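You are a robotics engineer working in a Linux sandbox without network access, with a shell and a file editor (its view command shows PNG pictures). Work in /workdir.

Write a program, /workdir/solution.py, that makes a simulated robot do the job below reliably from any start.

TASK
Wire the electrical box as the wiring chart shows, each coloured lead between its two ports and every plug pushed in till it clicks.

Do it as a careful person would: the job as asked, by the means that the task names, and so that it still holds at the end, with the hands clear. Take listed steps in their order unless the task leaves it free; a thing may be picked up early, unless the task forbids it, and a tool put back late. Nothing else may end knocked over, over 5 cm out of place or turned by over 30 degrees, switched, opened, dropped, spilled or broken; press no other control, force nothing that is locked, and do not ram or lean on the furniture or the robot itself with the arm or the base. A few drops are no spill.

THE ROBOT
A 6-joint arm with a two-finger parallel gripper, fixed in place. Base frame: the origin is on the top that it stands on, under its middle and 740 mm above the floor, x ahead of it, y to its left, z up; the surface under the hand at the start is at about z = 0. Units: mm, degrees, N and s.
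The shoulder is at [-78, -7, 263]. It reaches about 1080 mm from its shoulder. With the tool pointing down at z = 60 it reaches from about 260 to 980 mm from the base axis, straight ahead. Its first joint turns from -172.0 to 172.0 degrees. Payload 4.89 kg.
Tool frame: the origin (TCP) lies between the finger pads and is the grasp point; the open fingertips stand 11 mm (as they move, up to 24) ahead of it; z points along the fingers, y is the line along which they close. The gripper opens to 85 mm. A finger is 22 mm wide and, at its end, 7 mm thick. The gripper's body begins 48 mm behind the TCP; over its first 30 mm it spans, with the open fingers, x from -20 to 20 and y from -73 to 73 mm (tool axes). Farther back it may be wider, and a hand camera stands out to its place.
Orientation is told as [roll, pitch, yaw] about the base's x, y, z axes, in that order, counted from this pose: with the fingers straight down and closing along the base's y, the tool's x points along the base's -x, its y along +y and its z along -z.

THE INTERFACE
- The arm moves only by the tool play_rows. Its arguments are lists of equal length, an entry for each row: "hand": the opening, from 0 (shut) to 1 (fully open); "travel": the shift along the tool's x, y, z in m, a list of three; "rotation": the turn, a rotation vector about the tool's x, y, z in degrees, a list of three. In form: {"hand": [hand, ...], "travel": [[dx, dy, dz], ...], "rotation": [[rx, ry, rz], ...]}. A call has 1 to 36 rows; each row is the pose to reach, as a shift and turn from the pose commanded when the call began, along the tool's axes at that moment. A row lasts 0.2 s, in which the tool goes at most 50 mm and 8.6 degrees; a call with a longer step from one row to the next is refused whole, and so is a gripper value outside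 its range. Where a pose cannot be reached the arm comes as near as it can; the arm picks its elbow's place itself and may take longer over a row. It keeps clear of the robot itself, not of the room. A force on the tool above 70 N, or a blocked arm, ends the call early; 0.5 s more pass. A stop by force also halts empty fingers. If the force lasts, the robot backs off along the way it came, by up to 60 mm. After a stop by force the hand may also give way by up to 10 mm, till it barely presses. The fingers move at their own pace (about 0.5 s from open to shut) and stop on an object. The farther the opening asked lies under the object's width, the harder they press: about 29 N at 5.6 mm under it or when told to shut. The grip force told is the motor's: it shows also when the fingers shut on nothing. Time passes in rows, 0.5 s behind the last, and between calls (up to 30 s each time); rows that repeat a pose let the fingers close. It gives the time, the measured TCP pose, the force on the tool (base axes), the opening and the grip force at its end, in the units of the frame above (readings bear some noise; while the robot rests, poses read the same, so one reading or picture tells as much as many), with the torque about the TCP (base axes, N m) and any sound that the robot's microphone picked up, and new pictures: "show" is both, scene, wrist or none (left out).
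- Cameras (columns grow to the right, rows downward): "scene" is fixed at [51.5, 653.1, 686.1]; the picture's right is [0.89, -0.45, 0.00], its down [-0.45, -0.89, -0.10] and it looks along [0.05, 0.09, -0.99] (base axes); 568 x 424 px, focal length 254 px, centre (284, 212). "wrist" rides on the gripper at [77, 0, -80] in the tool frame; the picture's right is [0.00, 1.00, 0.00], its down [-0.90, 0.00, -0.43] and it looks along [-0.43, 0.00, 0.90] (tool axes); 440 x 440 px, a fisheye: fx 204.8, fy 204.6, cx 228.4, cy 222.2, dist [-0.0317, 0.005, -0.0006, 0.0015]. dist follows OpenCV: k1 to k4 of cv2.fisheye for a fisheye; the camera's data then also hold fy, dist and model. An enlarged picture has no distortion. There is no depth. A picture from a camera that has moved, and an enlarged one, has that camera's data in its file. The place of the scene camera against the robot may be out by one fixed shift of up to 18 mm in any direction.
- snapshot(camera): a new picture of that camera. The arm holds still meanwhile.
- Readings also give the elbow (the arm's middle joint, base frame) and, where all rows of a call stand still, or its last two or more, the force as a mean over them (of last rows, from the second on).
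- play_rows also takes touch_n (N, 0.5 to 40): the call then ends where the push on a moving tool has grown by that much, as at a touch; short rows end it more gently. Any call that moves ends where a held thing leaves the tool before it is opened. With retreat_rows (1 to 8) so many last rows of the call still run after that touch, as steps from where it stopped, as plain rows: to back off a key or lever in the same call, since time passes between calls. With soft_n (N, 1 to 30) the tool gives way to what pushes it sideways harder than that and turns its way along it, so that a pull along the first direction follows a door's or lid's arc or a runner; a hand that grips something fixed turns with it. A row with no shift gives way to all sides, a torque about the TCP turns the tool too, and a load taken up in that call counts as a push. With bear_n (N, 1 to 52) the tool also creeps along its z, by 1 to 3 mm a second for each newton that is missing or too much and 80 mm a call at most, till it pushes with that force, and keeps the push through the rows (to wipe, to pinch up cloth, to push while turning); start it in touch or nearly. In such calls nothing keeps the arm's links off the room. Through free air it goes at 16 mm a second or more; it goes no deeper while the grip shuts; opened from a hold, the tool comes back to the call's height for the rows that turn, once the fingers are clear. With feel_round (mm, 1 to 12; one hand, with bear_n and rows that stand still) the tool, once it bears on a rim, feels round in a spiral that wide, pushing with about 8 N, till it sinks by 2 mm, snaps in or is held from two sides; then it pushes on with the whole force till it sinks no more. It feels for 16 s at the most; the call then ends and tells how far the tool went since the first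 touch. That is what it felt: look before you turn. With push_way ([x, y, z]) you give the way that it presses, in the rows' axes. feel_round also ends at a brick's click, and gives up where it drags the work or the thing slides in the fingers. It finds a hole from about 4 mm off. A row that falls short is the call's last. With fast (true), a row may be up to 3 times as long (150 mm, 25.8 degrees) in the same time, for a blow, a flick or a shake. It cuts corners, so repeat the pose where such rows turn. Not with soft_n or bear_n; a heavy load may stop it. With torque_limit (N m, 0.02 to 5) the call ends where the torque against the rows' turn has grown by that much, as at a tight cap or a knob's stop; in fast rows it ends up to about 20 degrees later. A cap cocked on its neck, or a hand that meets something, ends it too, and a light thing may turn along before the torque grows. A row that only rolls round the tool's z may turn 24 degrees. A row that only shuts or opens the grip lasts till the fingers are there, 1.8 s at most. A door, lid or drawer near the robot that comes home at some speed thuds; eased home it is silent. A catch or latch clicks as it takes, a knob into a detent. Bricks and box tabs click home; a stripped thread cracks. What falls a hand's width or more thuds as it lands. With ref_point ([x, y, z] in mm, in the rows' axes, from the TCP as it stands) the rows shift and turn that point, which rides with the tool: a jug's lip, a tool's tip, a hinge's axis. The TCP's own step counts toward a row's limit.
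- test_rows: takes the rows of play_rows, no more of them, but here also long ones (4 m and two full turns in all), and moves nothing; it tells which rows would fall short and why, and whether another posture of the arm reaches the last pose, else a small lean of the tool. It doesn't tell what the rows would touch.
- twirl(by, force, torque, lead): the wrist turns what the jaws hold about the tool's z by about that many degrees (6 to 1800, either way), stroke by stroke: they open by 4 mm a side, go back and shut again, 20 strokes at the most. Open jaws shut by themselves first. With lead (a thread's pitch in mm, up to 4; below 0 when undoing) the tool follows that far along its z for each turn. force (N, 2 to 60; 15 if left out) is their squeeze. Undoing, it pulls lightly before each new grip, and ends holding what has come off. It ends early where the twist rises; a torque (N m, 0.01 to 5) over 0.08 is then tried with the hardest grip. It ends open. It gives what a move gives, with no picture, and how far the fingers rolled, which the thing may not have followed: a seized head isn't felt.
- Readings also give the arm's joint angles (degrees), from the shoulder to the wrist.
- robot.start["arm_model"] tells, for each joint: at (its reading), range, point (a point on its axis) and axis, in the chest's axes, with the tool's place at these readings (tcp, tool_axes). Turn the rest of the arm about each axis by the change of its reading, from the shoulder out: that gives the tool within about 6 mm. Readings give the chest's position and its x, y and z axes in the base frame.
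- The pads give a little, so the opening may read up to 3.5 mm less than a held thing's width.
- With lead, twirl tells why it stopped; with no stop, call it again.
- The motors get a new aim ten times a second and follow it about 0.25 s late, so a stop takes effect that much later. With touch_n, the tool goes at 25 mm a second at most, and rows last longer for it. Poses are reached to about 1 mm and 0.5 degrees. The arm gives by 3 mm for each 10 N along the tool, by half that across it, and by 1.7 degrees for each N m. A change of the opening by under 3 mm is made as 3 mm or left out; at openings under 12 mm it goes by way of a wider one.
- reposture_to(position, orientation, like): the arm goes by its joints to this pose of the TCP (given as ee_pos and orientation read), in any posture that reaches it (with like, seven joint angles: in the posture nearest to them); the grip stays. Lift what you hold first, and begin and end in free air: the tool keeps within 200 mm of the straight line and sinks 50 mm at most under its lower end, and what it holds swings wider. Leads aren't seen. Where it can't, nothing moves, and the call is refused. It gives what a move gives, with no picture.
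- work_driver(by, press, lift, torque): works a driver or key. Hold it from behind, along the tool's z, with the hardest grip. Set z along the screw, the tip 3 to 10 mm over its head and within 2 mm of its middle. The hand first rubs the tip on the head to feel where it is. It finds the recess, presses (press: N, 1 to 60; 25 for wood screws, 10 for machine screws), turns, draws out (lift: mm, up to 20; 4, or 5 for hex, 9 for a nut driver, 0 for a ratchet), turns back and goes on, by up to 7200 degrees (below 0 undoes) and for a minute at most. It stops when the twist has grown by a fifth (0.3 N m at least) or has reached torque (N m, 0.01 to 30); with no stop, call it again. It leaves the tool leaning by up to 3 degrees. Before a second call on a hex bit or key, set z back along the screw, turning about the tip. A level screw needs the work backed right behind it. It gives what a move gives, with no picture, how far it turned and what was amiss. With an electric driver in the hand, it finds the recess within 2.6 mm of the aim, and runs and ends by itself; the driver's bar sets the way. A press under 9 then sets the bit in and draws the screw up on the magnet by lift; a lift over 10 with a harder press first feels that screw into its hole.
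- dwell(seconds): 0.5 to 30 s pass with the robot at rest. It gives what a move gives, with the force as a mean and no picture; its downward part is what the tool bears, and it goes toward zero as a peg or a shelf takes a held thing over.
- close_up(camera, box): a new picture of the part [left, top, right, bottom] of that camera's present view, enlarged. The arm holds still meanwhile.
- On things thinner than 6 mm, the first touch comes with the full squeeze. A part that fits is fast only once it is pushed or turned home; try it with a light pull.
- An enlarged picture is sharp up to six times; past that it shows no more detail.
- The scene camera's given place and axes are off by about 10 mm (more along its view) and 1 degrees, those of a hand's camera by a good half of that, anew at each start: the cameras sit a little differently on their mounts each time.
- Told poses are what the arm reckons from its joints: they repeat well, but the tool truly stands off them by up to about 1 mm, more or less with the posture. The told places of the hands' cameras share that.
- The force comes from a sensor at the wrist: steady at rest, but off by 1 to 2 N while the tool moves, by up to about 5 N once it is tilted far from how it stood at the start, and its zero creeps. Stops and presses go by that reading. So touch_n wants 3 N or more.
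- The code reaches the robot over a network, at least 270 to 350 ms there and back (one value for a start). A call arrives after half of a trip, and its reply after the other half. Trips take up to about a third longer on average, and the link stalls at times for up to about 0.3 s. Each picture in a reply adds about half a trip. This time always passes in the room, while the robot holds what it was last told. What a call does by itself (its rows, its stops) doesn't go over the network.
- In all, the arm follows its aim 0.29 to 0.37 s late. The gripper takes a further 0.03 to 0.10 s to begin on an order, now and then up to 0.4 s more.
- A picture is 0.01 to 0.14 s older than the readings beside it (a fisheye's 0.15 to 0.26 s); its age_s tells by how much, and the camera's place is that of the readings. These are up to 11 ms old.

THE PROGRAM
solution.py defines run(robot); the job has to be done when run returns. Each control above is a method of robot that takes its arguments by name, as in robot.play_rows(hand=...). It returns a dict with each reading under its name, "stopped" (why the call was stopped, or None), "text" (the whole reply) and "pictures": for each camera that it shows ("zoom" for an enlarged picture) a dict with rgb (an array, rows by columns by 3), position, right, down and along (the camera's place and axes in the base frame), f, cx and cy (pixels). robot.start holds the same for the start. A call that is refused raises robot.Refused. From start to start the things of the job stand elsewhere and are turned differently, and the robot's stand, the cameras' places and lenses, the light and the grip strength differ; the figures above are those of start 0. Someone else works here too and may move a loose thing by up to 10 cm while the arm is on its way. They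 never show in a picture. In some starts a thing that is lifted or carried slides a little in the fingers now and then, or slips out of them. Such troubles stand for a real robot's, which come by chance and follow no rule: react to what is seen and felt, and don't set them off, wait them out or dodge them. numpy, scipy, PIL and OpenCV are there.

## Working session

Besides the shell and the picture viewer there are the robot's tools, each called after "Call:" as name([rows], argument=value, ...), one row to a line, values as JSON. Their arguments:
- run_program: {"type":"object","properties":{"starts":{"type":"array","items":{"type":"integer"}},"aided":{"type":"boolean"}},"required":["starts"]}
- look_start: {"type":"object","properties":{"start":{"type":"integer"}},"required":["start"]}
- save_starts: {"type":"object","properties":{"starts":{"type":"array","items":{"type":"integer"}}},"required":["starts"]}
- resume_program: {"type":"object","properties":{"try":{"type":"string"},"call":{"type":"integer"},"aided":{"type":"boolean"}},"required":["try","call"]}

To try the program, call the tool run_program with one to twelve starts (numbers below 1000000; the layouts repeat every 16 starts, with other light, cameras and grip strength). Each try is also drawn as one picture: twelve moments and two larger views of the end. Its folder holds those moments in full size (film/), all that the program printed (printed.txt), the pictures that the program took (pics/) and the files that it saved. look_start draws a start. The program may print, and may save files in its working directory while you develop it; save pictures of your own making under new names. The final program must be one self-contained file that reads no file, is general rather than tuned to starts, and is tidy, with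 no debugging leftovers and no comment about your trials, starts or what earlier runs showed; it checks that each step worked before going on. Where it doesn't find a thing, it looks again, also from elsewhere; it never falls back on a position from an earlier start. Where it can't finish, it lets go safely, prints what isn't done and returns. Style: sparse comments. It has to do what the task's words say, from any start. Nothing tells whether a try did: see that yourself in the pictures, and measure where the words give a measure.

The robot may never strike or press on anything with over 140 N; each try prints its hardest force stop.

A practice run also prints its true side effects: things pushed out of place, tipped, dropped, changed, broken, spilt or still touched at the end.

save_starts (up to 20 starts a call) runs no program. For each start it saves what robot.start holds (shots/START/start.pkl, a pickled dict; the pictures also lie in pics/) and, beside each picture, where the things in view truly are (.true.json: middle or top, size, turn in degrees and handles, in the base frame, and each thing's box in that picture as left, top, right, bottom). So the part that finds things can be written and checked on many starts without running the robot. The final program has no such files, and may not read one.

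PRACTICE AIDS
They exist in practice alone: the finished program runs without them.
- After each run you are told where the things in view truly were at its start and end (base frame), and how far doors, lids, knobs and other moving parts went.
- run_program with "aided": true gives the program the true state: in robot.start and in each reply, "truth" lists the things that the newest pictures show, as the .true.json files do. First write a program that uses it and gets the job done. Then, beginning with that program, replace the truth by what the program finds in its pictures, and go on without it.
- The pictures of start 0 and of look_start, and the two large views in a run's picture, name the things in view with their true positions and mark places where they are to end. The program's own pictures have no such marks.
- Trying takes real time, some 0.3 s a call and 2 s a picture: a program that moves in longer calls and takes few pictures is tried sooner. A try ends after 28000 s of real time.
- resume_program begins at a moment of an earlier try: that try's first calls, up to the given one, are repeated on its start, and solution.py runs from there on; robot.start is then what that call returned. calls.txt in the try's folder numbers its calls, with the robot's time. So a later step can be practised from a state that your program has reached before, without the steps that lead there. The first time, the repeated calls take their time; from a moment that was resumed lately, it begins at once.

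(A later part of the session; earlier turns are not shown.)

```bash
cd /workdir && sed -n 1,420p src/g_job.py
```

```text
# ---------------------------------------------------------------- holding a plug

SEATED = -16.5
SEARCH = ((0, 0), (0, 1.2), (0, -1.2), (1.2, 0), (-1.2, 0), (0, 2.5), (0, -2.5))


def plug_at(port, depth):
    return pose_at(PORTS[port] + [depth, 0, 0])


def before(port):
    """Where a plug waits to go in: a little high, so that it hides the hole from the camera."""
    return shifted(plug_at(port, -44), 7.5 * UP)


class Hand:
    """Takes plugs, carries them and pushes them home. The grip is the tool's pose in the held plug's axes."""

    def __init__(self, arm, tint):
        self.arm, self.tint = arm, tint
        self.held = self.grip = self.way_out = None
        self.cords = []
        self.roll = 52.0

    def look(self, points, margin=4.0):
        return Sight(self.arm.look(points, margin), self.tint)

    @property
    def plug_pose(self):
        return compose(self.arm.pose, inverse(self.grip))

    def approach(self, pose):
        """The offset from which the open hand can come to a pose, from above or along its fingers; or None."""
        if self.arm.clearance(pose, GRASP_OPENING) < 4:
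            return None
        for offset in (45 * UP, -45 * tool_axes(pose)[:, 2]):
            poses = [shifted(pose, share * offset) for share in np.linspace(0, 1, 6)]
            if self.arm.within_joints(poses) and self.arm.clearance(poses, GRASP_OPENING, True, False, self.cords) > 3:
                return offset
        return None

    def suits(self, port, grip):
        """Whether the hand, with this grip, can push a plug home."""
        pose = compose(plug_at(port, SEATED), grip)
        across, _, along = tool_axes(pose).T
        front = pose[0] + FINGER_TIP * along[0] + FINGER_HALF * abs(across[0])
        return front < -1.5 and along[0] > 0.2 and self.arm.within_joints(pose) and self.arm.clearance(pose, 18) > 4

    def close_on(self, plug, grasp, offset):
        """Comes down on a plug from the offset and grips it."""
        arm, pose = self.arm, grasp.pose(plug)
        arm.go([shifted(pose, 0.4 * offset)], step=15)
        if arm.follow([pose], step=5, touch_n=6):
            if np.linalg.norm(arm.pose[:3] - pose[:3]) > 3:
                raise Trouble("a finger came down on something")
            pose = shifted(pose, 3 * UP)
            arm.go([pose], rest=1)
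            log("TOUCHED")
        arm.grip(0)
        log("width", arm.width, arm.pose - arm.unwound(pose), arm.force)
        if not 12 < arm.width < 24:
            arm.follow([shifted(pose, 6 * UP)])
            raise Trouble("the fingers did not close on the plug")
        lift = pose[2] - compose(plug.upright, grasp.local(plug))[2]
        self.held, self.grip, self.way_out = plug, shifted(grasp.local(plug, True), lift * UP), offset

    @property
    def holds_flat(self):
        return abs(self.arm.width - 2 * BODY[1]) < 0.65

    def move(self, poses, **options):
        """Moves the held plug through poses of its own; returns why it was stopped, or None."""
        stopped = self.arm.follow([compose(pose, self.grip) for pose in poses], **options)
        if self.arm.width < 10:
            self.grip = None
            raise Trouble("the plug slipped out")
        return stopped

    def carry(self, ways):
        """Lifts the plug out and takes the first clear way, a list of legs (poses, step, ease)."""
        arm = self.arm
        out = shifted(self.plug_pose, 0.7 * self.way_out)
        for way in ways:
            poses = [compose(pose, self.grip) for pose in [out] + [pose for leg in way for pose in leg[0]]]
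            if arm.within_joints(poses) and arm.clearance(arm.line(poses[0], poses[1:], 15.0), 18) > 4 and arm.reaches(poses):
                log("carry", *[pose[:4] for leg in way for pose in leg[0]])
                for leg, step, ease in [([out], 15, 2), *way]:
                    stopped = self.move(leg, step=step, ease=ease)
                    if stopped:
                        raise Trouble(stopped)
                return
        raise Trouble("there is no way to carry the plug")

    def check_grip(self):
        """Sees how the plug sits in the fingers; returns how far that moved its nose."""
        expected = Plug(self.held.colour, self.plug_pose)
        sight = self.look(expected.points(CORNERS * [24, 16, 16]))
        sight.chroma *= ramp(sight.light - np.percentile(sight.light, 90), -1.15, -0.85)
        from_above = sight.view.place[0] > expected.place[0] - 40
        freedom = np.array([2, 0.5, 0.3, 1, 0.4, 1] if from_above else [2, 0.5, 1, 1, 2, 1])
        fits = [fit_plug(Plug(expected.colour, expected.pose + [0, 0, 0, 0, tilt, 0]), [sight],
                         (spread, 0.4, spread, 0.5, 2 * spread, 0.5), (2.0, 1.0, 0.5, 0.3), (expected.pose, freedom))
                for tilt, spread in ((0, 1.0), (-10, 4.0), (10, 4.0))]
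        seen = max(fits, key=lambda fit: fit.score - strain(fit.pose, expected.pose, freedom) / 2)
        log("held", sight.view.number, seen.pose - expected.pose, [f.score for f in fits], self.arm.width)
        if seen.score < 0.2:
            raise Trouble("the plug was not seen in the fingers")
        self.grip = compose(inverse(seen.pose), self.arm.pose)
        return np.linalg.norm((seen.points([26, 0, 0]) - expected.points([26, 0, 0]))[1:])

    def push_home(self, port, offset=0.0):
        """Pushes the held plug in; true if it clicked."""
        arm = self.arm
        arm.heard = ""
        self.move([shifted(plug_at(port, SEATED + 3.5), offset)], step=2.5, touch_n=13, rest=1)
        log("push", self.plug_pose[0], arm.force, arm.heard)
        if self.plug_pose[0] > SEATED - 6:
            arm.press([1, 0, 0], 28)
            log("press", self.plug_pose[0], arm.force, arm.heard)
            arm.follow([shifted(arm.pose, [0.38 * np.clip(arm.force[0], -19, -10), 0, 0])], rest=1)
            log("eased", self.plug_pose[0], arm.force)
        return "snap" in arm.heard

    def insert(self, port):
        """Lines the plug up and pushes; where it meets the rim, tries a little to each side."""
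        for offset in np.pad(SEARCH, ((0, 0), (1, 0))):
            for _ in range(3):
                self.move([before(port)], step=8, rest=2)
                moved = self.check_grip()
                if not self.suits(port, self.grip):
                    raise Trouble("the plug has slid too far in the fingers")
                if moved < 2:
                    break
            near = shifted(plug_at(port, -34), offset)
            self.move([near], step=8, rest=2)
            self.arm.settle(compose(near, self.grip))
            if self.push_home(port, offset):
                self.release()
                return
            self.move([near], step=6)
        raise Trouble("the plug did not go in")

    def press_again(self, plug, port):
        """Takes a plug that stands out of its port and pushes it home."""
        for grasp in PLUGGING_GRASPS:
            grip = grasp.local(plug, True)
            pose = compose(plug.pose, grip)
            if self.suits(port, grip) and self.arm.travel(shifted(pose, -45 * tool_axes(pose)[:, 2]), GRASP_OPENING, then=[pose]):
                self.arm.go([pose], step=5, touch_n=6)
                self.arm.grip(0)
                self.held, self.grip = plug, grip
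                self.push_home(port)
                self.release()
                return
        raise Trouble("no grasp reaches the plug in its port")

    def take_cord(self, colour, pose):
        """Pinches a cord that lies below the hand."""
        points = pose[:3] * [1, 1, 0] + grid([-8, -12, 3], [1, 0, 0], [0, 1, 0], 17, 25) @ turn(pose[3:]).T
        across = self.look(points, 10).leads(points)[colour].mean(1)
        if not 2 < across.sum() < 12:
            raise Trouble("the cord is not where it was")
        self.arm.go([shifted(pose, (np.average(np.arange(25), weights=across) - 12) * ahead(pose[3] + 90))], step=5, opening=18, touch_n=6)
        self.arm.grip(0)
        log("cord", across.sum(), self.arm.width)
        if not 0.8 < self.arm.width < 8:
            raise Trouble("the fingers did not close on the cord")

    def release(self):
        """Opens the fingers where they are and draws them back, along their length or upwards."""
        arm = self.arm
        arm.grip(max(GRASP_OPENING, arm.width + 6))
        self.grip = None
        pose = arm.to_bench(*arm.aim)
        back, up = shifted(pose, -45 * tool_axes(pose)[:, 2]), shifted(pose, 45 * UP)
        arm.follow([back if pose[0] > -70 or arm.clearance(back, GRASP_OPENING) > 10 else up], step=15, rest=1)

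    def lay_down(self, place):
        """Sets the held plug on the table; one that is held by its wide faces is rolled over."""
        arm = self.arm
        poses = [pose_at([*place[:2], 22], place[3], 0, roll) for roll in (self.roll, -self.roll) if arm.width < 16]
        poses = [pose for pose in poses if arm.clearance([compose(shifted(pose, up * UP), self.grip) for up in (6, 30)], GRASP_OPENING) > 4
                 and arm.reaches([compose(pose, self.grip)])]
        pose = poses[0] if poses else pose_at([*place[:2], BODY[2] + 0.5], place[3])
        self.roll *= -1 if poses else 1
        while arm.clearance(compose(pose, self.grip), GRASP_OPENING) < 3 and pose[2] < 60:
            pose[2] += 2
        self.move([shifted(pose, 12 * UP)], step=15)
        if self.move([pose], step=4, touch_n=4):
            self.move([shifted(self.plug_pose, 4 * UP)], rest=1)
        self.release()

    def let_go(self):
        """Lays down what is still held, in the open, and draws the hand back."""
        if self.grip is not None and self.arm.width > 10:
            now = self.plug_pose
            place = now if now[2] < 25 else pose_at((np.clip(now[0], -250, -190), now[1], 30), now[3])
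            try:
                self.move([pose_at((*place[:2], now[2]), now[3]), place], step=25)
                self.lay_down(place)
                return
            except Trouble:
                pass
        if self.arm.pose[2] < 140 or self.arm.opening < GRASP_OPENING:
            self.release()


# ---------------------------------------------------------------- the job

HANG = 390.0
LANE = -220.0
SURVEY_POSES = np.array([(-93, 0, 350, 0, 0, 0), (-130, 90, 330, 15, 0, 0), (-130, -90, 300, -15, 0, 0)], float)
INSPECTION_POSES = np.array([(-70, 0, 250, 0, 20, 0), (-80, 40, 260, 10, 20, 0), (-80, -40, 260, -10, 20, 0)], float)
GAUGE_POSES = np.array([(50, 0, 330, 0, 0, 0), (45, 25, 270, 0, 0, 0), (20, 0, 300, 0, 0, 0)], float)
TOP_FACE = grid([-12, -5, BODY[2]], [4, 0, 0], [0, 5, 0], 7, 3)
HOPELESS = 14.0
TUG = 5.5
CROSSING = 5.0
ROUNDS = 80
PATIENCE = 12


class Job:
    def __init__(self, arm):
        self.arm = arm
        self.seated = {}
        self.tried = set()
        self.laid = np.zeros(len(COLOURS))
        self.attempts = [collections.Counter() for _ in COLOURS]
        self.misses = []
        self.presses = collections.Counter()
        self.gauged = False
        find_box(arm)
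        self.far = -np.sign((arm.frame.axes.T @ -arm.frame.origin)[1])
        self.visit(SURVEY_POSES, 0)
        self.hand = Hand(arm, neutral_tint(arm.look(GROUND)))
        self.wiring = read_chart(arm, self.hand.tint)
        self.furniture = list(arm.solids)
        log("chart", self.wiring.ravel(), arm.solids[-1].place)

    def open_ports(self, colour):
        return [port for port in self.wiring[colour] if port not in self.seated]

    def anchor(self, colour):
        """Where the cord of a lead leaves its one seated plug, or None."""
        return next((PORTS[port] + [-40, 0, 0] for port in self.wiring[colour] if port in self.seated), None)

    def note(self, port, colour):
        """Records the colour seated in a port, or with None that the port is empty."""
        self.seated.pop(port, None)
        if colour is not None:
            self.seated[port] = Plug(colour, plug_at(port, SEATED))
        self.arm.solids = self.furniture + [Block((-21, -8, -6), (16, 8, 6), plug.pose) for plug in self.seated.values()]
        self.hand.cords = [Block((-75, -10, -25), (-16, 10, 4), plug.pose) if port > 5 else Block((-45, -3, -8), (-16, 3, 2), plug.pose)
                           for port, plug in self.seated.items()]

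    def tries_at(self, plug):
        """How often this plug has been gone for, in vain, at about this place."""
        return sum(colour == plug.colour and np.linalg.norm(place - plug.place) < 15 for colour, place in self.misses)

    def visit(self, poses, vantage):
        if not any(self.arm.travel(pose, GRASP_OPENING) for pose in np.roll(poses, -vantage, 0)):
            raise Trouble("there is no way to a place above the mat")

    def port_sights(self, ports):
        """Enlarged pictures of these ports, one for each half of the box, as (port, sight)."""
        for half in ([port for port in sorted(ports) if side * PORTS[port, 1] > 0] for side in (1, -1)):
            if half:
                yield from itertools.product(half, [self.hand.look(PORTS[half, None] + [-15, 0, 0] + CORNERS * [32, 20, 10])])

    def inspect(self, vantage):
        """Sees which of the ports worked on still hold their plugs."""
        self.visit(INSPECTION_POSES, vantage)
        for port, sight in self.port_sights(self.tried):
            plug = Plug(int(np.argwhere(self.wiring == port)[0, 0]), plug_at(port, SEATED))
            shown = sight.view.sample(plug.points(TOP_FACE), sight.mask(plug.colour)).mean()
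            hole = hole_response(sight.view, PORTS[port], 2, 2, 4)[0].max()
            there = shown > 0.3 and hole < 0.75
            if not there and port in self.seated or there and (shown < 0.6 or hole > 0.55): log("GONE" if not there else "doubt", port, shown, hole, sight.view.number)
            self.note(port, plug.colour if there else None)

    def gauge(self):
        """Looks down on the plugs; returns those that stand out of their ports, by port."""
        proud = dict(self.seated)
        for vantage in (0, 1):
            self.visit(GAUGE_POSES, vantage)
            fits = {port: fit_plug(self.seated[port], [sight], (2.5, 0.5, 0, 1.5, 0, 0), (2.0, 1.0, 0.5))
                    for port, sight in self.port_sights(self.seated)}
            log("gauge", *[f"{port}:{fit.place[0] - SEATED:.1f}/{fit.heading:.1f}/{fit.score:.2f}" for port, fit in sorted(fits.items())])
            usual = np.median([fit.place[0] for fit in fits.values()])
            proud = {port: fits[port] for port in proud if fits[port].place[0] < usual - 0.55 and self.presses[port] < 2}
            if not proud:
                break
        return proud

    def survey(self, vantage):
        self.visit(SURVEY_POSES, vantage)
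        reach = 470 if vantage == 0 else 540
        spans = [(135, reach), (-165, 165), (-reach, -135)]
        sights = [self.hand.look(np.array([[x, y, 0] for x in (TABLE_EDGE, 50) for y in span])) for span in spans]
        wanted = [len(self.open_ports(colour)) for colour in range(len(COLOURS))]
        self.table = Table(sights, spans, wanted, list(self.seated.values()), self.furniture,
                           lambda plug: 0.15 * self.tries_at(plug))
        log("survey", sights[0].view.number, *self.table.plugs)

    def curl(self, plug):
        """The side to which the cord bends from this plug: 1 for its left, -1 for its right."""
        other = self.table.partner(plug)
        return self.far if other is None else math.copysign(1, (other.place - plug.place) @ plug.axes[:, 1])

    def covers(self, colour, side):
        """For each loose lead, how surely this one would come to lie on it, curling to one side."""
        y = PORTS[self.wiring[colour, 0], 1]
        cord = [(-40, y), (-150, y - 25 * side), (LANE + 20, y - 15 * side), (LANE - 20, y + 100 * side)]
        return {other: float(ramp(self.table.litter([other], cord, 40), 0.3, 2.0))
                for other in range(len(COLOURS)) if other != colour and self.anchor(other) is None}

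    def laying_costs(self):
        """By loose lead and side, the crossings that laying it next brings about, now and later."""
        loose = [colour for colour in range(len(COLOURS)) if self.anchor(colour) is None]
        covers = {key: self.covers(*key) for key in itertools.product(loose, (-1, 1))}
        later = {colour: min(sum(covers[first, self.far][second] for first, second in itertools.combinations(order, 2))
                             for order in itertools.permutations(set(loose) - {colour})) for colour in loose}
        return {(colour, side): 0.8 * CROSSING * (sum(covered.values()) + later[colour] - min(later.values())) + 2.5 * (side != self.far)
                for (colour, side), covered in covers.items()}

    def direct(self, plug, grasp, port):
        """Whether a grasp serves to push the plug home, with no long way round for the wrist."""
        if plug.on_side or grasp not in PLUGGING_GRASPS:
            return False
        grip = grasp.local(plug, True)
        swing = self.arm.unwound(grasp.pose(plug))[3] - self.arm.unwound(compose(plug_at(port, SEATED), grip))[3]
        return abs(swing) < 200 and self.hand.suits(port, grip)

    def grasps(self, plug, sight, port):
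        """The clear grasps of a plug as (cost, grasp, approach), best first; needing a second pick costs more."""
        around = surroundings(plug, sight, self.table.others(plug), [other.colour for other in self.seated.values()])
        costs = np.array([grasp.cost(self.direct(plug, grasp, port)) + grasp.obstruction(plug, around)
                          + 0.5 * self.attempts[plug.colour][grasp.lean] + HOPELESS * (plug.on_side and abs(grasp.lean[1]) > 20)
                          for grasp in GRASPS])
        for k in np.argsort(costs)[:150]:
            offset = self.hand.approach(GRASPS[k].pose(plug))
            if offset is not None:
                yield costs[k], GRASPS[k], offset

    def on_top(self, colour):
        self.laid[colour] = self.laid.max() + 1

    def burden(self, colour, others):
        """How many of the other leads lie over this one; where the pictures leave it open, the one laid later does."""
        return sum((self.table.breaks(colour, other) - self.table.breaks(other, colour) or self.laid[other] - self.laid[colour]) > 0
                   for other in others if other != colour and self.table.meet(colour, other))

    def due(self):
        """The next port of each lead that is to be filled now; plugs in the upper row would bar the hand from the lower."""
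        ports = {colour: self.open_ports(colour)[0] for colour in range(len(COLOURS))
                 if self.open_ports(colour) and self.attempts[colour]["all"] < PATIENCE}
        return {colour: port for colour, port in ports.items() if port < 6} or ports

    def choose(self, due):
        """The lead that is best worked on next, and its plug to take; without a plug, its cord is to be taken."""
        laying, options = self.laying_costs(), []
        for colour, port in due.items():
            costs = [(TUG + 3 * self.attempts[colour]["tug"] + laying.get((colour, self.far), 0) + 4 * (port < 6), None)]
            for plug in [plug for plug in self.table.plugs if plug.colour == colour]:
                cost = next(self.grasps(plug, self.table.sight_of(plug), port), (HOPELESS,))[0] + 3 * max(0, 0.8 - plug.score)
                if cost + 3 * self.tries_at(plug) < HOPELESS:
                    cost += 3 * self.tries_at(plug) + laying.get((colour, self.curl(plug)), 0)
                    costs.append((cost - 2 * (port > 5) * ramp(plug.place[0], -210, -160), plug))
            cost, plug = min(costs, key=lambda pair: pair[0])
            cost += CROSSING * self.burden(colour, due) + 0.4 * self.attempts[colour]["all"]
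            if port < 6:
                cost += 0.4 * sum(0 < self.far * (PORTS[other, 1] - PORTS[port, 1]) < 130 for other in due.values())
            options.append((cost, colour, plug))
        log("costs", [(COLOURS[c], cost, self.burden(c, due), "tug" * (p is None)) for cost, c, p in options])
        return min(options, key=lambda option: option[0])[1:]

    def examine(self, plug):
        """Looks at a plug from nearby."""
        inward = unit(np.array([-170, 0, 0]) - plug.place * [1, 1, 0] + 1e-3)
        views = itertools.product((0, 60, 120), (plug.heading, 0), (130, 190))
        if not any(self.arm.travel(pose_at(plug.place + inward * aside + UP * height - ahead(heading) * 10, heading, 10), GRASP_OPENING)
                   for aside, heading, height in views):
            raise Trouble("there is no way to look at the plug")
        sight = self.hand.look(plug.place + CORNERS * [58, 58, 0])
        found = find_plugs(sight, plug.colour, plug.place[:2] - 25, plug.place[:2] + 25, list(self.seated.values()), self.furniture)
        found = [p for p in found if p.score > (0.45 if p.colour != WHITE else 0.55 if on_mat(p.place, -25) else 0.7)]
        log("examine", sight.view.number, *found)
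        if not found:
            raise Trouble("the plug is not where it was")
        return settle_plug(max(found, key=lambda p: p.score - np.linalg.norm(p.place - plug.place) / 60), [sight]), sight

    def reach_for(self, plug, sight, port):
        """Brings the open hand before a plug, for the best grasp that the arm can reach."""
        refused = set()
        for cost, grasp, offset in self.grasps(plug, sight, port):
            if cost > HOPELESS:
                raise Trouble("other leads lie on the plug")
            pose = grasp.pose(plug)
            if grasp.lean not in refused and self.arm.travel(shifted(pose, offset), GRASP_OPENING, then=[pose]):
                self.attempts[plug.colour][grasp.lean] += 1
                log("grasp", plug, cost, grasp.lean, grasp.along, grasp.low, offset)
                return grasp, offset
            refused.add(grasp.lean)
        raise Trouble("no grasp reaches the plug")

    def pick(self, plug, port):
        """Takes hold of a plug; true if the hold serves to push it home."""
        plug, sight = self.examine(plug)
        sights = [sight]
        for _ in range(3):
            grasp, offset = self.reach_for(plug, sight, port)
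            sights.append(self.hand.look(plug.place + CORNERS * [30, 30, 7]))
            planned, plug = plug, settle_plug(plug, sights)
            log("nearer", sights[-1].view.number, plug)
            if plug.score < 0.65 * planned.score or np.linalg.norm(plug.place - planned.place) > 10:
                raise Trouble("the plug has been moved")
            if abs(plug.pose[4]) > 18 and not self.attempts[plug.colour]["tug"]:
```

```bash
cd /workdir && sed -n 421,900p src/g_job.py
```

```text
                self.misses.append((plug.colour, plug.place))
                raise Trouble("the plug is propped up")
            if plug.on_side == planned.on_side and self.hand.approach(grasp.pose(plug)) is not None:
                self.hand.close_on(plug, grasp, offset)
                self.on_top(plug.colour)
                return self.hand.holds_flat and grasp in PLUGGING_GRASPS and self.hand.suits(port, self.hand.grip)
        raise Trouble("the plug lies otherwise than it seemed")

    def hanging_ways(self, plug, port):
        """Ways that lift a loose lead clear, slowly lest it swing, and lay its other end flat behind the lane of the port."""
        side, y = self.curl(plug), PORTS[port, 1]
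        below = (self.table.partner(plug) or plug).place
        for (inward, height), x, turned in itertools.product(((0.0, HANG), (0.3, HANG), (0.6, HANG - 30)), (LANE, LANE + 25), (60, 90, 30)):
            lift = pose_at((np.clip(below[0] + 30, -190, -90), below[1] * (1 - inward), 280), self.hand.held.upright[3] * (1 - inward))
            top = pose_at(np.array([x, y + side * 110 * (1 - inward), height]) + 45 * ahead(side * turned), side * turned)
            down = [shifted(top, -50 * UP), pose_at((x + 25, y, 170), 0.8 * top[3]), pose_at((-100, y, 70)), before(port)]
            yield [([lift], 30, 3), ([raised(lift, height)], 8, 2), ([top], 22, 5), (down, 25, 5)]

    def low_ways(self, goal):
        """Ways to a place in front of the box that keep a plugged cord slack."""
        now, anchor = self.hand.plug_pose, self.anchor(self.hand.held.colour)
        toward = ((goal[:3] if anchor is None else anchor + [-110, 0, 0]) - now[:3]) * [1, 1, 0]
        height = max(goal[2] + 30, 80)
        out = [raised(now, 115)] if self.hand.cords and now[0] > -165 else []
        for share, back in ((0.3, 0), (0.7, 0), (0.3, 40), (0.9, 60)):
            start = pose_at([*(now[:2] + share * toward[:2] - [back, 0]), 115 if out else min(height, 100)], now[3])
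            yield [([*out, start, pose_at((min(goal[0], -120), goal[1], height), goal[3]),
                     shifted(goal, [-35 * (goal[2] > 30), 0, 10]), goal], 30, 3)]

    def free_places(self, port):
        """Places with little else on them, from which the held plug can be taken for its port; best first."""
        plug, anchor, places = self.hand.held, self.anchor(self.hand.held.colour), []
        strangers = [colour for colour in range(len(COLOURS)) if colour != plug.colour]
        facing = wrap(plug.heading)
        for x, y, heading in itertools.product(range(-100, -261, -30), range(-280, 281, 20), {round(facing), np.clip(round(facing), -45, 45)}):
            place = pose_at((x, y, 30), heading)
            if anchor is None or 120 < np.linalg.norm(place[:3] - 25 * ahead(heading) - anchor) < 210:
                cost = np.linalg.norm(place[:2] - plug.place[:2]) / 75 + abs(heading - facing) / 120
                places.append((cost + (abs(x + 130) / 100 if anchor is None else abs(x + 220) / 100), place))
        places = [(cost + 0.4 * self.table.litter(strangers, [place[:3] - 20 * ahead(place[3]), place[:3] + 10 * ahead(place[3])], 65), place)
                  for cost, place in sorted(places, key=lambda pair: pair[0])[:150]]
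        for _, place in sorted(places, key=lambda pair: pair[0]):
            there = Plug(plug.colour, shifted(place, (BODY[2] - 30) * UP))
            grasp = next((grasp for grasp in PLUGGING_GRASPS[::4] if self.direct(there, grasp, port)), None)
            poses = [shifted(grasp.pose(there), [0, 25 * side, 0]) for side in (-1, 1) if grasp]
            if poses and all(self.hand.approach(pose) is not None for pose in poses) and self.arm.reaches(poses):
                yield place

    def transfer(self, plug, port):
        """Plugs a plug in; one that cannot be held for that is first laid where it can."""
        hand = self.hand
        if self.pick(plug, port):
            hand.carry(self.hanging_ways(plug, port) if self.anchor(plug.colour) is None else self.low_ways(before(port)))
            self.tried.add(port)
            hand.insert(port)
            self.note(port, plug.colour)
            self.attempts[plug.colour].clear()
            self.misses = [miss for miss in self.misses if miss[0] != plug.colour]
            log("SEATED", port)
        else:
            hand.carry(way for place in itertools.islice(self.free_places(port), 6) for way in self.low_ways(place))
            hand.lay_down(hand.plug_pose)
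            log("STAGED")

    def drags(self, colour, pose, heading, length):
        """Ways to draw a cord, held at a length from its anchor, so that its loose end comes onto the open mat; best first."""
        anchor, options = self.anchor(colour), []
        strangers = [other for other in range(len(COLOURS)) if other != colour]
        for x, y in itertools.product(range(-130, -251, -30), range(-300, 301, 30)):
            goal = np.array([x, y, pose[2] + 3])
            way = np.linalg.norm(goal - pose[:3])
            if anchor is None:
                options.append((way / 100 + abs(x - MAT_MIDDLE) / 60 + max(0, abs(y) - 200) / 30, goal, 0.0))
            elif 0.7 * min(length, 230) < np.linalg.norm(goal - anchor) < 0.88 * length:
                outward = math.degrees(math.atan2(y - anchor[1], x - anchor[0]))
                outward += 30 * math.copysign(1, anchor[1] - y)
                end = goal + np.clip(LEAD_LENGTH - length, 40, 110) * ahead(outward)
                cost = way / 150 + abs(end[0] + 235) / 25 + max(0, abs(end[1]) - 260) / 25
                options.append((cost + 0.3 * self.table.litter(strangers, [goal, end], 50), goal, np.clip(wrap(outward - heading), -70, 70)))
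        for _, goal, swing in sorted(options, key=lambda option: option[0]):
            if np.linalg.norm(goal - pose[:3]) > 60:
                goal = pose_at(goal, pose[3] + swing)
                yield [shifted((4 * pose + goal) / 5, 45 * UP), shifted(goal, 45 * UP), goal]

    def tug(self, colour):
        """Draws a lead into the open by its cord, where its plug is hidden or out of reach."""
        self.survey(0)
        arm, holds = self.arm, self.table.cord_holds(colour, self.anchor(colour))
        holds = holds[2 * self.attempts[colour]["tug"]::2][:12] + holds[:4]
        self.attempts[colour]["tug"] += 1
        for (point, heading, length), flip in itertools.product(holds, (0, 180)):
            pose = pose_at([*point[:2], FINGER_TIP + 1], heading + flip)
            offset = self.hand.approach(pose)
            ways = () if offset is None else itertools.islice(self.drags(colour, pose, heading, length), 4)
            for way in ways:
                clear = arm.clearance(arm.line(pose, way, 15.0), GRASP_OPENING, also=self.hand.cords) > 4
                if clear and arm.travel(shifted(pose, offset), GRASP_OPENING, then=[pose, *way]):
                    log("TUG", COLOURS[colour], pose, length, way[-1])
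                    self.hand.take_cord(colour, pose)
                    arm.go(way, step=12, ease=3, rest=1)
                    self.hand.release()
                    self.on_top(colour)
                    return
        raise Trouble("no part of the cord can be taken")

    def step(self, vantage):
        """Does the next thing that the pictures call for; returns the vantage to look from next, or None at the end."""
        if self.tried:
            self.inspect(vantage)
        due = self.due()
        if self.seated and (not due or min(due.values()) > 5 and max(self.seated) < 6 and not self.gauged):
            for port, plug in self.gauge().items():
                log("PROUD", port, plug)
                self.presses[port] += 1
                self.hand.press_again(plug, port)
                return 0
            self.gauged = True
        if not due:
            return None
        self.survey(vantage)
        colour, plug = self.choose(due)
        if plug is None and vantage == 0:
            return 1 + self.attempts[colour]["tug"] % 2
        self.attempts[colour]["all"] += 1
        if plug is None:
            self.tug(colour)
        else:
            log("next", plug, due[colour])
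            self.misses.append((colour, plug.place))
            self.transfer(plug, due[colour])
        return 0

    def work(self):
        vantage = 0
        for _ in range(ROUNDS):
            try:
                vantage = self.step(vantage)
            except (Trouble, self.arm.robot.Refused) as trouble:
                log("TROUBLE", trouble)
                self.hand.let_go()
                vantage = 0
            if vantage is None:
                break
        self.visit(SURVEY_POSES, 0)


def run(robot):
    job = None
    try:
        job = Job(Arm(robot))
        job.work()
    except (Trouble, robot.Refused) as trouble:
        print("Stopped:", trouble)
    if job is None:
        print("Not done: no lead is plugged in.")
        return
    job.survey(0)  # debug
    missing = [f"{COLOURS[colour]} in {PORT_NAMES[port]}" for colour in range(len(COLOURS)) for port in job.open_ports(colour)]
    print("Not done: " + ", ".join(missing) if missing else "All six leads are plugged in as the chart shows.")
```

```bash
cd /workdir && cat src/c_bench.py src/d_plugs.py src/e_chart.py src/z_debug.py src/y_resume.py
```

```text
# ---------------------------------------------------------------- finding the bench and the ports

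def mat_frames(pictures):
    """Likely bench frames, best first, from the dark mat on the table and the blue wall behind it."""
    cell, n = 6.0, 220
    points = grid([-n * cell, -n * cell, 0], [cell, 0, 0], [0, cell, 0], 2 * n + 1, 2 * n + 1)
    layers = []
    for picture, mount in pictures:
        view = View(picture, Frame(), mount)
        rgb, seen = view.sample(points).astype(np.float32) + 4, view.sees(points)
        grey = seen & (rgb.min(2) > 0.67 * rgb.max(2)) & (rgb.max(2) > 45)
        blue = seen & (rgb[..., 2] > 1.5 * rgb[..., 0])
        layers.append(np.dstack([np.log(rgb.mean(2)), grey, blue]).astype(np.float32))
    deep, wide = (int(round(half / cell)) for half in MAT_HALF)
    found = []
    for heading in np.arange(0, 180, 2.0):
        spin = cv2.getRotationMatrix2D((n, n), heading, 1)
        score, wall = 0, 0
        for layer in layers:
            light, grey, blue = np.moveaxis(cv2.warpAffine(layer, spin, layer.shape[:2]), 2, 0)
            wall = wall + blue
            for axis, half, span, weight in ((1, deep, (3, 2 * wide), 1.0), (0, wide, (2 * deep, 3), 0.6)):
                rise = np.roll(light, -2, axis) - np.roll(light, 2, axis)
                rise *= (np.roll(grey, -2, axis) > 0.9) & (np.roll(grey, 2, axis) > 0.9)
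                for side in (1, -1):
                    edge = cv2.boxFilter(np.clip((side * rise - 0.15) / 0.25, 0, 1), -1, span)
                    score = score + weight * np.roll(edge, -side * half, axis)
        v, u = np.unravel_index(np.argmax(score), score.shape)
        band = wall[max(v - wide, 0):v + wide]
        facing = heading if band[:, u + 85:u + 130].sum() >= band[:, max(u - 130, 0):max(u - 85, 0)].sum() else heading - 180
        found.append((score[v, u], turn([heading, 0, 0]) @ [(u - n) * cell, (v - n) * cell, 0], facing))
    _, middle, heading = max(found, key=lambda f: f[0])
    return [Frame(*(middle - MAT_MIDDLE * ahead(h)), wrap(h)) for h in (heading, heading + 180)]


def hole_response(view, middle, half_y, half_z, scale):
    """How much each place of the port face around a point looks like a dark hole in a light frame."""
    y, z = np.meshgrid(np.arange(-10 * scale, 10 * scale + 1), np.arange(-8 * scale, 8 * scale + 1))
    hole = np.clip(6.2 * scale - abs(y) + 0.5, 0, 1) * np.clip(4.2 * scale - abs(z) + 0.5, 0, 1)
    pattern = cv2.GaussianBlur((1 - hole).astype(np.float32), (0, 0), 0.4 * scale)
    points = grid(middle + [0, -half_y - 10, -half_z - 8], [0, 1 / scale, 0], [0, 0, 1 / scale],
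                  2 * (half_y + 10) * scale + 1, 2 * (half_z + 8) * scale + 1)
    face = view.sample(points, view.rgb.astype(np.float32).mean(2))
    response = cv2.matchTemplate(face, pattern, cv2.TM_CCOEFF_NORMED)
    inner = points[8 * scale:-8 * scale, 10 * scale:-10 * scale]
    return response * view.sees(inner, 6), inner


def first_ports(view):
    """Matches the holes in a wide picture to the pattern of ports: {port: pixel}."""
    response, points = hole_response(view, np.array([0, 0, 70.0]), 330, 110, 2)
    peaks = points[(response > 0.72) & (response == cv2.dilate(response, np.ones((21, 21))))][:80]
    holes, model = peaks[:, 1] + 1j * peaks[:, 2], PORTS[:, 1] + 1j * PORTS[:, 2]
    best, best_score = {}, 7.0
    for (a, b), (i, j) in itertools.product(itertools.permutations(holes, 2), ((0, 4), (1, 5), (1, 4), (7, 10))):
        scale = (b - a) / (model[j] - model[i])
        if not 0.75 < abs(scale) < 1.3 or abs(np.angle(scale)) > 0.25:
            continue
        gaps = np.abs((a + scale * (model - model[i]))[:, None] - holes)
        score = np.sum(np.clip(1.3 - gaps.min(1) / 8, 0, 1))
        if score > best_score:
            best_score = score
            best = {k: view.project(peaks[gaps[k].argmin()]) for k in range(12) if gaps[k].min() < 8}
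    return best


def port_pixels(view, reach):
    """The exact pixel of each port that shows within reach (mm) of where it is expected."""
    found = {}
    for k in np.flatnonzero(view.sees(PORTS, 10)):
        response, points = hole_response(view, PORTS[k], reach, reach, 4)
        v, u = np.unravel_index(np.argmax(response), response.shape)
        if response[v, u] > 0.88 and 0 < v < response.shape[0] - 1 and 0 < u < response.shape[1] - 1:
            fine = [0.5 * (a - c) / (a - 2 * b + c) for a, b, c in (response[v, u - 1:u + 2], response[v - 1:v + 2, u])]
            found[k] = view.project(points[v, u] + np.array([0, *fine]) / 4)
    return found


def adjust(sightings, frame, mount):
    """The bench frame and the camera's mount that best explain all sightings of the ports."""
    def residuals(values):
        errors = [View(picture, Frame(*values[:4]), values[4:]).project(PORTS[list(found)]) - list(found.values())
                  for picture, found in sightings if found]
        return np.concatenate([np.concatenate(errors).ravel(), values[2:3] / 3, values[4:7] / 30, values[7:] / 2])
    fit = least_squares(residuals, np.concatenate([frame.values, mount]), loss="soft_l1", f_scale=0.5)
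    return Frame(*fit.x[:4]), fit.x[4:], float(np.sqrt(np.mean(fit.fun ** 2)))


FURNITURE = (Block((0, -248, 0), (75, 248, 168)), Block((75, -230, 0), (150, 230, 120)),
             Block((345, -900, 0), (400, 900, 1000)))
CHART_ROOM = Block((-110, -260, -300), (230, 235, 3), (20, -480, 95, -5, 58, 0))
CALIBRATION_POSES = ((-170, 0, 200, 0, 35, 0), (-110, 90, 140, 0, 45, 0), (-110, 50, 150, -35, 35, 0),
                     (-110, 0, 230, 0, 5, 0), (-110, -60, 150, 35, 35, 0), (-110, -90, 140, 0, 45, 0),
                     (-90, 0, 110, 0, 35, 0))


def find_box(arm):
    """Finds the box from afar, then looks at its ports from several sides to calibrate the camera."""
    pictures = [(picture, None) for picture in arm.robot.start["pictures"].values()]
    for attempt in range(3):
        for frame in mat_frames(pictures):
            arm.frame = frame
            high = pose_at([-200, (0, 120, -120)[attempt], 350], 0, 10)
            if arm.follow([raised(arm.pose, 360), high], opening=FULL_OPEN, rest=1):
                continue
            view = arm.look(PORTS, 30)
            sightings = [(view.picture, first_ports(view))]
            if sightings[0][1]:
                arm.frame, arm.mount, _ = adjust(sightings, arm.frame, arm.mount)
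                arm.solids = [*FURNITURE, CHART_ROOM]
                if calibrate(arm, sightings):
                    return
            pictures = pictures[-2:] + [(arm.snapshot().picture, None)]
        pictures.append((arm.robot.snapshot(camera="scene")["pictures"]["scene"], None))
    raise Trouble("the box was not found")


def calibrate(arm, sightings):
    for pose in np.array(CALIBRATION_POSES, float):
        if arm.clearance(arm.line(arm.pose, [pose], 15.0), FULL_OPEN, True) < 20 or arm.follow([pose], rest=2):
            continue
        facing = pose[1] - pose[0] * math.tan(math.radians(pose[3]))
        view = arm.look(PORTS[np.abs(PORTS[:, 1] - facing) < min(200, 40 + 0.8 * pose[2])], 10)
        sightings.append((view.picture, port_pixels(view, 12)))
        arm.frame, arm.mount, _ = adjust(sightings, arm.frame, arm.mount)
    sightings = [(picture, port_pixels(View(picture, arm.frame, arm.mount), 3)) for picture, _ in sightings]
    if sum(len(found) >= 4 for _, found in sightings) < 4:
        return False
    arm.frame, arm.mount, error = adjust(sightings, arm.frame, arm.mount)
    log("CAL", arm.frame.values, arm.mount, error)
    return error < 0.8


# ---------------------------------------------------------------- seeing plugs

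CORNERS = np.array(list(itertools.product((-1, 1), repeat=3)), float)
RING = np.array([[0, math.cos(a), math.sin(a)] for a in np.arange(12) * math.pi / 6])
PARTS = {"body": np.concatenate([CORNERS * (BODY - 1.5 * (1 - np.eye(3)[i])) for i in range(3)]),
         "nose": CORNERS * NOSE + [BODY[0] + NOSE[0], 0, 0],
         "cone": np.concatenate([RING * 3.75 + [-BODY[0], 0, 0], RING * 2.9 + [-BODY[0] - 6.7, 0, 0]])}
GROUND = grid([TABLE_EDGE + 8, -440, 0], [6, 0, 0], [0, 6, 0], 55, 148).reshape(-1, 3)
TABLE_GAIN = 0.38
CELL = 1.5
HEADINGS = np.arange(-180.0, 180.0, 10.0)


def on_mat(points, margin=0.0):
    return (np.abs(points[..., 0] - MAT_MIDDLE) < MAT_HALF[0] + margin) & (np.abs(points[..., 1]) < MAT_HALF[1] + margin)


def opponents(rgb):
    r, g, b = np.moveaxis(np.log(rgb + 12.0), -1, 0)
    return (r - (g + b) / 2) + 0.866j * (g - b)


def neutral_tint(view):
    """The camera's colour cast, from the bluish mat."""
    points = GROUND[view.sees(GROUND) & on_mat(GROUND)]
    return opponents(np.median(view.sample(points), 0)) + 0.018 + 0.01j


class Sight:
    """A view taken apart into brightness and the colours of the leads."""

    def __init__(self, view, tint):
        self.view = view
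        rgb = cv2.GaussianBlur(view.rgb.astype(np.float32), (0, 0), 0.6)
        colour = opponents(rgb) - tint
        off_hue = np.abs(wrap(np.angle(colour, deg=True)[..., None] - HUES))
        self.chroma = np.abs(colour).astype(np.float32)
        self.kind = np.where(off_hue.min(2) < 30, off_hue.argmin(2), -1)
        self.light = np.log(rgb.max(2) + 12)
        ground = GROUND[view.sees(GROUND)]
        levels = view.sample(ground, self.light) - TABLE_GAIN * ~on_mat(ground) if len(ground) > 20 else self.light
        self.mat_light = float(np.median(levels))

    def mask(self, colour):
        if colour == WHITE:
            return ramp(self.chroma, 0.16, 0.09) * ramp(self.light - self.mat_light, 0.1, 0.28)
        return ramp(self.chroma, 0.07, 0.15) * (self.kind == colour)

    def leads(self, points, hidden=()):
        """For each colour, how surely a lead shows at the points; white is told only from the dark mat."""
        shown = np.ones(self.light.shape, np.float32)
        for plug in hidden:
            plug.paint(self.view, shown, 0, 3)
        masks = np.array([self.view.sample(points, self.mask(colour) * shown) for colour in range(len(COLOURS))])
        masks[WHITE] *= on_mat(points, -6)
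        return masks * self.view.sees(points)

    def cores(self, points):
        """False on a map's cells where colour has only bled from a lead nearby."""
        chroma = self.view.sample(points, self.chroma)
        return (chroma > 0.6 * cv2.dilate(chroma, np.ones((9, 9)))) | (self.view.sample(points, self.mask(WHITE)) > 0.5)

    def tone(self, colour):
        """Falls at the outline of a plug of this colour."""
        if colour == WHITE:
            return self.light - 1.5 * np.clip(self.chroma - 0.08, 0, 0.3)
        return np.sqrt(self.chroma * (self.kind == colour) + np.float32(0.1))


class Plug:
    def __init__(self, colour, pose, score=0.0):
        self.colour, self.pose, self.score = colour, np.array(pose, float), score
        self.place, self.heading, self.axes = self.pose[:3], self.pose[3], turn(self.pose[3:])
        roll = wrap(2 * self.pose[5]) / 2
        self.on_side = abs(roll) > 42
        self.half_width, self.half_height = BODY[[2, 1]] if self.on_side else BODY[1:]
        askew = roll - math.copysign(90, roll) * self.on_side
        propped = self.place[2] > self.half_height + 1.8 or abs(self.pose[4]) > 5
        height = max(self.place[2], self.half_height + BODY[0] * abs(self.axes[2, 0])) if propped else self.half_height
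        self.upright = pose_at([*self.place[:2], height], wrap(self.heading), self.pose[4] * propped,
                               np.clip(askew, -20, 20) * (abs(askew) > 12))

    def points(self, local):
        return self.place + np.asarray(local, float) @ self.axes.T

    def hull(self, view, part="body"):
        return cv2.convexHull(view.project(self.points(PARTS[part])).astype(np.float32))

    def paint(self, view, image, value, grow=0):
        for part in PARTS:
            hull = self.hull(view, part).round().astype(np.int32)
            cv2.fillConvexPoly(image, hull, value)
            cv2.polylines(image, [hull], True, value, 2 * grow + 1)

    def outline(self, view):
        """Points of the plug on its visible outline, their outward normals in the picture, and which are dark."""
        camera = (view.place - self.place) @ self.axes
        hulls = {part: self.hull(view, part) for part in PARTS}
        in_front = {"nose": camera[0] > BODY[0], "cone": camera[0] < -BODY[0]}
        hiders = {"body": [part for part in in_front if in_front[part]],
                  "nose": [] if in_front["nose"] else ["body"], "cone": [] if in_front["cone"] else ["body"]}
        points, normals, dark = [], [], []
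        for part, corners in PARTS.items():
            uv = view.project(self.points(corners))
            ring = cv2.convexHull(uv.astype(np.float32), returnPoints=False)[:, 0]
            lengths = np.linalg.norm(uv[np.roll(ring, -1)] - uv[ring], axis=1)
            ends = np.cumsum(lengths)
            for at in (np.arange(count := 48 if part == "body" else 14) + 0.5) / count * ends[-1]:
                k = int(np.searchsorted(ends, at))
                a, b, share = ring[k], ring[(k + 1) % len(ring)], 1 - (ends[k] - at) / lengths[k]
                pixel, (du, dv) = uv[a] + share * (uv[b] - uv[a]), (uv[b] - uv[a]) / lengths[k]
                if all(cv2.pointPolygonTest(hulls[other], tuple(pixel), False) < 0 for other in hiders[part]):
                    points.append(corners[a] + share * (corners[b] - corners[a]))
                    normals.append(np.array([dv, -du]) * np.sign(np.dot([dv, -du], pixel - uv.mean(0))))
                    dark.append(part != "body")
        return np.array(points), np.array(normals), np.array(dark)


def outline_scorer(plug, sight, blur):
    """A function that rates poses near the plug's by the contrast along the outline, blurred over so many mm."""
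    view = sight.view
    points, normals, dark = plug.outline(view)
    across = np.linalg.norm(np.ptp(view.project(plug.place + view.axes[:, :2].T * [[0.7], [-0.7]]), axis=0)) / 1.4
    reach = max(blur * across, 0.9)
    layers = cv2.GaussianBlur(np.dstack([sight.tone(plug.colour), -sight.light]), (0, 0), 0.5 * reach)
    layer = dark.astype(int)
    either_way = 0.6 if plug.colour == WHITE else 0.0

    def score(poses):
        uv = view.project(poses[:, None, :3] + points @ turn(poses[:, 3:]).transpose(0, 2, 1))
        drop = (pixels(layers, uv - reach * normals) - pixels(layers, uv + reach * normals))[:, np.arange(len(layer)), layer]
        drop = np.maximum(drop, -either_way * drop * ~dark)
        return np.mean(drop / (drop + np.where(dark, 0.35, 0.2)), 1)
    return score


def strain(poses, likely, freedom):
    return 0.012 * np.log1p(np.sum(((poses - likely) / freedom) ** 2, -1))


def fit_plug(plug, sights, spread, blurs=(1.6, 0.8, 0.4), rest=None):
    """Moves a plug till its outline fits the pictures; rest draws it to a pose that it is likely to have."""
    noise = np.random.default_rng(0)
    spread = np.array(spread, float)
    step = np.diag(spread)
    for blur in blurs:
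        scorers = [outline_scorer(plug, sight, blur) for sight in sights]
        pose = plug.pose
        for _ in range(5):
            moves = noise.standard_normal((110, 6)) @ step
            moves[0] = 0
            poses = pose + np.concatenate([moves[:, :3] @ turn([plug.heading, 0, 0]).T, moves[:, 3:]], 1)
            scores = np.mean([scorer(poses) for scorer in scorers], 0)
            best = np.argsort((0 if rest is None else strain(poses, *rest)) - scores)[:16]
            pose = poses[best[:8]].mean(0)
            values, vectors = np.linalg.eigh(0.7 * moves[best].T @ moves[best] / len(best) + 0.2 * step.T @ step)
            step = (vectors * np.sqrt(np.maximum(values, 0))).T
        plug = Plug(plug.colour, pose, float(np.mean([scorer(pose[None]) for scorer in scorers])))
        step = np.linalg.qr(np.concatenate([step, np.diag(0.12 * blur * spread)]))[1]
    return plug


@functools.cache
def plug_kernels():
    """For each heading, the kernels that pick out a plug's body, its surroundings, and its dark ends."""
    offsets = grid([-36, -36, 0], [CELL, 0, 0], [0, CELL, 0], 49, 49).reshape(-1, 3)
    x, y, _ = np.moveaxis(offsets @ turn([[heading, 0, 0] for heading in HEADINGS]), -1, 0)

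    def zone(at_x, half_x, at_y, half_y):
        weights = ramp(half_x - np.abs(x - at_x), -0.7, 0.7) * ramp(half_y - np.abs(np.abs(y) - at_y), -0.7, 0.7)
        return (weights / weights.sum(1, keepdims=True)).astype(np.float32).T
    nose, cord = zone(22, 4, 0, 5), zone(-29, 4, 0, 1.8)
    ends = 0.5 * zone(-20, 2.5, 0, 2.5) + 0.25 * nose - 0.25 * cord - 0.3 * zone(-22, 4, 8, 3) - 0.2 * zone(23, 4, 12, 3)
    return zone(0, 15, 0, 7), 0.15 * cord - 0.2 * nose - 0.2 * zone(0, 14, 14, 3), ends


def find_plugs(sight, colour, low, high, seated, solids):
    """The loose plugs of a colour that lie between two corners on the table, best first."""
    view, low = sight.view, np.array(low, float) - 36
    points = grid([*low, 11], [CELL, 0, 0], [0, CELL, 0], *((np.array(high) + 36 - low) / CELL).astype(int))
    free = np.ones(sight.light.shape, np.float32)
    for plug in seated:
        plug.paint(view, free, 0, 2)
    valid = view.sees(points) * view.sample(points, free) * np.all([solid.distance(points - [8, 0, 0]) > 0 for solid in solids], 0)
    body = (view.sample(points, sight.mask(colour)) * valid).astype(np.float32)
    hollows = cv2.morphologyEx(view.sample(points, sight.light), cv2.MORPH_BLACKHAT, np.ones((11, 11)))
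    dark = (ramp(hollows, 0.1, 0.55) * valid).astype(np.float32)
    likely = (cv2.blur(body, (9, 9)) > 0.55) & (cv2.dilate(dark, np.ones((33, 33))) > 0.3)
    v, u = np.nonzero(likely[24:-24, 24:-24])
    if not len(v):
        return []
    body, dark = (sliding_window_view(layer, (49, 49))[v, u].reshape(len(v), -1) for layer in (body, dark))
    inner, around, ends = plug_kernels()
    match = (body @ inner) ** 2 * (0.45 + body @ around + dark @ ends)
    places, found = points[v + 24, u + 24] - 4 * UP, []
    while match.max() > 0.45 and len(found) < 8:
        k, first = np.unravel_index(match.argmax(), match.shape)
        gaps = np.linalg.norm(places - places[k], axis=1)
        for way in (first, (first + len(HEADINGS) // 2) % len(HEADINGS)):
            plug = fit_plug(Plug(colour, pose_at(places[k], HEADINGS[way])), [sight], (2.5, 2.5, 0, 6, 0, 0), (1.6, 0.8))
            plug.score += 0.5 * match[gaps < 4, way].max()
            found.append(plug)
        match[gaps < 14] = 0
    return distinct(found)


def distinct(plugs):
    """Leaves out the plugs that claim a part of a better one."""
    spine = [[x, 0, 0] for x in (-20, -8, 0, 8, 21)]
    kept = []
    for plug in sorted(plugs, key=lambda p: -p.score):
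        if all(np.linalg.norm(plug.points(spine)[:, None] - other.points(spine), axis=2).min() > 7.5 for other in kept):
            kept.append(plug)
    return kept


def settle_plug(plug, sights):
    """The exact pose of a plug on the table: flat, on its side, or propped up and twisted by a cord."""
    fits = []
    for roll, height, freedom in ((0, BODY[2], 1), (90, BODY[1], 1), (30, 13, 2.5), (-30, 13, 2.5), (65, 13, 2.5), (-65, 13, 2.5)):
        start = pose_at([*plug.place[:2], height], plug.heading, 8 * (1 - freedom), roll)
        rest = start, np.array([1e3, 1e3, 1.0, 1e3, 3.0, 5.0]) * freedom ** 2
        fit = fit_plug(Plug(plug.colour, start), sights, (2, 2, 0, 4, 0, 0), (1.6, 0.7))
        fit = fit_plug(fit, sights, (1.5, 1, 1.5 * freedom, 2, 4 * freedom, 6 * freedom), (1.2, 0.6, 0.35), rest)
        fits.append((fit.score - 0.015 * (freedom - 1), fit))
    return max(fits, key=lambda pair: pair[0])[1]


# ---------------------------------------------------------------- the chart

CHART = np.array([95.0, -480.0, 95.0, -8.0, 58.0, 0.0])
CHART_MARKS = np.array([[up, pitch * (2.5 - i), 0] for pitch, up in ((55.0, 0), (66.0, 123)) for i in range(6)])
CHART_POSES = ((-130, -220, 330, -35, 55, 0), (-160, -150, 340, -40, 55, 0), (-150, -280, 230, -25, 60, 0),
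               (-200, -60, 330, -50, 50, 0), (-60, -200, 380, -60, 50, 0))


def chart_pose(sight):
    """Finds the sheet beside the box by its dark strip of port numbers and the coloured ends of its lines."""
    edges = [((x, y), (step, 0)) for x, step in ((7, 1), (-37, -1)) for y in np.arange(-165, 166, 55)]
    edges += [((x, 172 * side), (0, side)) for x in (-4, -15, -26) for side in (-1, 1)]
    points, normals = (np.pad(part, ((0, 0), (0, 1))) for part in np.array(edges, float).transpose(1, 0, 2))
    painted = cv2.GaussianBlur(ramp(sight.chroma, 0.07, 0.15), (0, 0), 2.5)
    pose = CHART
    for spans, counts, reach in (((126, 84, 16), (43, 29, 17), 6.0), ((8, 8, 2), (9, 9, 9), 2.5)):
        moves = np.array(list(itertools.product(*(np.linspace(-s, s, n) for s, n in zip(spans, counts)))))
        poses = pose + np.pad(np.insert(moves, 2, 0, 1), ((0, 0), (0, 2)))

        def sample(local, image):
            return sight.view.sample(poses[:, None, :3] + local @ turn(poses[:, 3:]).transpose(0, 2, 1), image)
        strip = np.tanh((sample(points + reach * normals, sight.light) - sample(points - reach * normals, sight.light)) / 0.5)
        marks = sample(CHART_MARKS, painted) - sample(CHART_MARKS + [16, 0, 0] * np.sign(CHART_MARKS[:, :1] - 60), painted)
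        pose = poses[(np.clip(strip, 0, 1).mean(1) + marks.mean(1)).argmax()]
    return pose


def chart_wiring(sight, pose):
    """The lower and upper port of each colour, or None where more than one end in a row is unclear."""
    patch = grid([-4, -4, 0], [2, 0, 0], [0, 2, 0], 5, 5).reshape(-1, 3)
    points = pose[:3] + (CHART_MARKS[:, None] + patch) @ turn(pose[3:]).T
    light = sight.view.sample(points, sight.light)
    shares = np.array([sight.view.sample(points, sight.mask(colour)) for colour in range(WHITE)])
    white = (1 - shares.sum(0)) * (light > np.median(light) - 0.2)
    shares = (np.concatenate([shares, [white]]) * sight.view.sees(points)).mean(2)
    wiring = np.stack([linear_sum_assignment(-shares[:, row:row + 6])[1] + row for row in (0, 6)], 1)
    one_white = np.sort(shares[WHITE].reshape(2, 6))[:, -2].max() < 0.3
    return wiring if one_white and np.sort(np.take_along_axis(shares, wiring, 1), 0)[1].min() > 0.6 else None


def read_chart(arm, tint):
    corners = CHART[:3] + np.array([[x, y, 0] for x in (-110, 190) for y in (-250, 250)]) @ turn(CHART[3:]).T
    for pose in np.array(CHART_POSES, float):
        if arm.travel(pose, FULL_OPEN):
            sight = Sight(arm.look(corners), tint)
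            place = chart_pose(sight)
            wiring = chart_wiring(sight, place)
            if wiring is not None:
                arm.solids = [*FURNITURE, Block((-108, -222, -200), (212, 220, 3), place)]
                return wiring
    raise Trouble("the chart could not be read")


import pickle as _pk
_n = [0]
def log(*a):
    def f(x):
        if isinstance(x, Plug): return f"<{COLOURS[x.colour]} {f(x.pose)} {x.score:.2f}>"
        if isinstance(x, np.ndarray): return "[" + " ".join(f(v) for v in x.tolist()) + "]"
        if isinstance(x, (list, tuple)): return "(" + " ".join(f(v) for v in x) + ")"
        if isinstance(x, (float, np.floating)): return f"{x:.2f}" if abs(x) < 2 else f"{x:.1f}"
        return str(x)
    with open("log.txt", "a") as o: print(f"{_arm[0].reading['time']:.0f}s" if _arm else "", *[f(x) for x in a], file=o)
_arm = []
_init = Arm.__init__
def _new(self, robot):
    _init(self, robot); _arm.append(self)
Arm.__init__ = _new
_look = Arm.look
def _keep(self, *a, **k):
    v = _look(self, *a, **k); _n[0] += 1
    _pk.dump(dict(picture=v.picture, frame=self.frame.values, mount=self.mount, pose=self.pose, time=self.reading["time"]), open(f"look{_n[0]:03d}.pkl", "wb"))
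    v.number = _n[0]
    return v
Arm.look = _keep

_play = Arm._play
def _told(self, rows, **k):
    s = _play(self, rows, **k)
    if s and "touch_n" not in k: log("STOP", s[:60], rows[-1], self.pose, self.force)
    return s
Arm._play = _told

def resumed(robot, frame, mount):
    class R:
        def __getattr__(self, k): return getattr(robot, k)
    r = R(); r.start = dict(robot.start)
    r.start["pictures"] = robot.snapshot(camera="wrist")["pictures"]
    if "ee_pos" not in r.start: r.start.update({k: v for k, v in robot.dwell(seconds=0.5).items() if k != "pictures"})
    r.start["arm_model"] = {'range': [[-170.0, 170.0], [-95.0, 112.0], [0.0, 0.0], [2.0, 164.0], [-66.0, 273.0], [-170.0, 170.0], [-175.0, 175.0]], 'point': [[60.0, 0.0, 0.0], [-77.8, -6.7, 0.0], [-77.8, -6.7, 0.0], [46.7, 128.8, 404.9], [28.1, 512.8, 328.5], [-98.7, 506.7, 328.5], [-103.6, 606.7, 228.6]], 'axis': [[0.0, 0.0, 1.0], [-0.9988, -0.0485, 0.0], [0.0, 0.0, 0.0], [-0.9988, -0.0485, 0.0], [0.9988, 0.0485, 0.0], [0.0485, -0.9988, -0.001], [0.0001, 0.001, -1.0]], 'tcp': [-103.6, 606.8, 86.6]}
    r.start["chest position"] = [0.0, 0.0, 263.1]
    arm = Arm(r); arm.frame = Frame(*frame); arm.mount = np.array(mount); arm.solids = list(FURNITURE)
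    return arm
```

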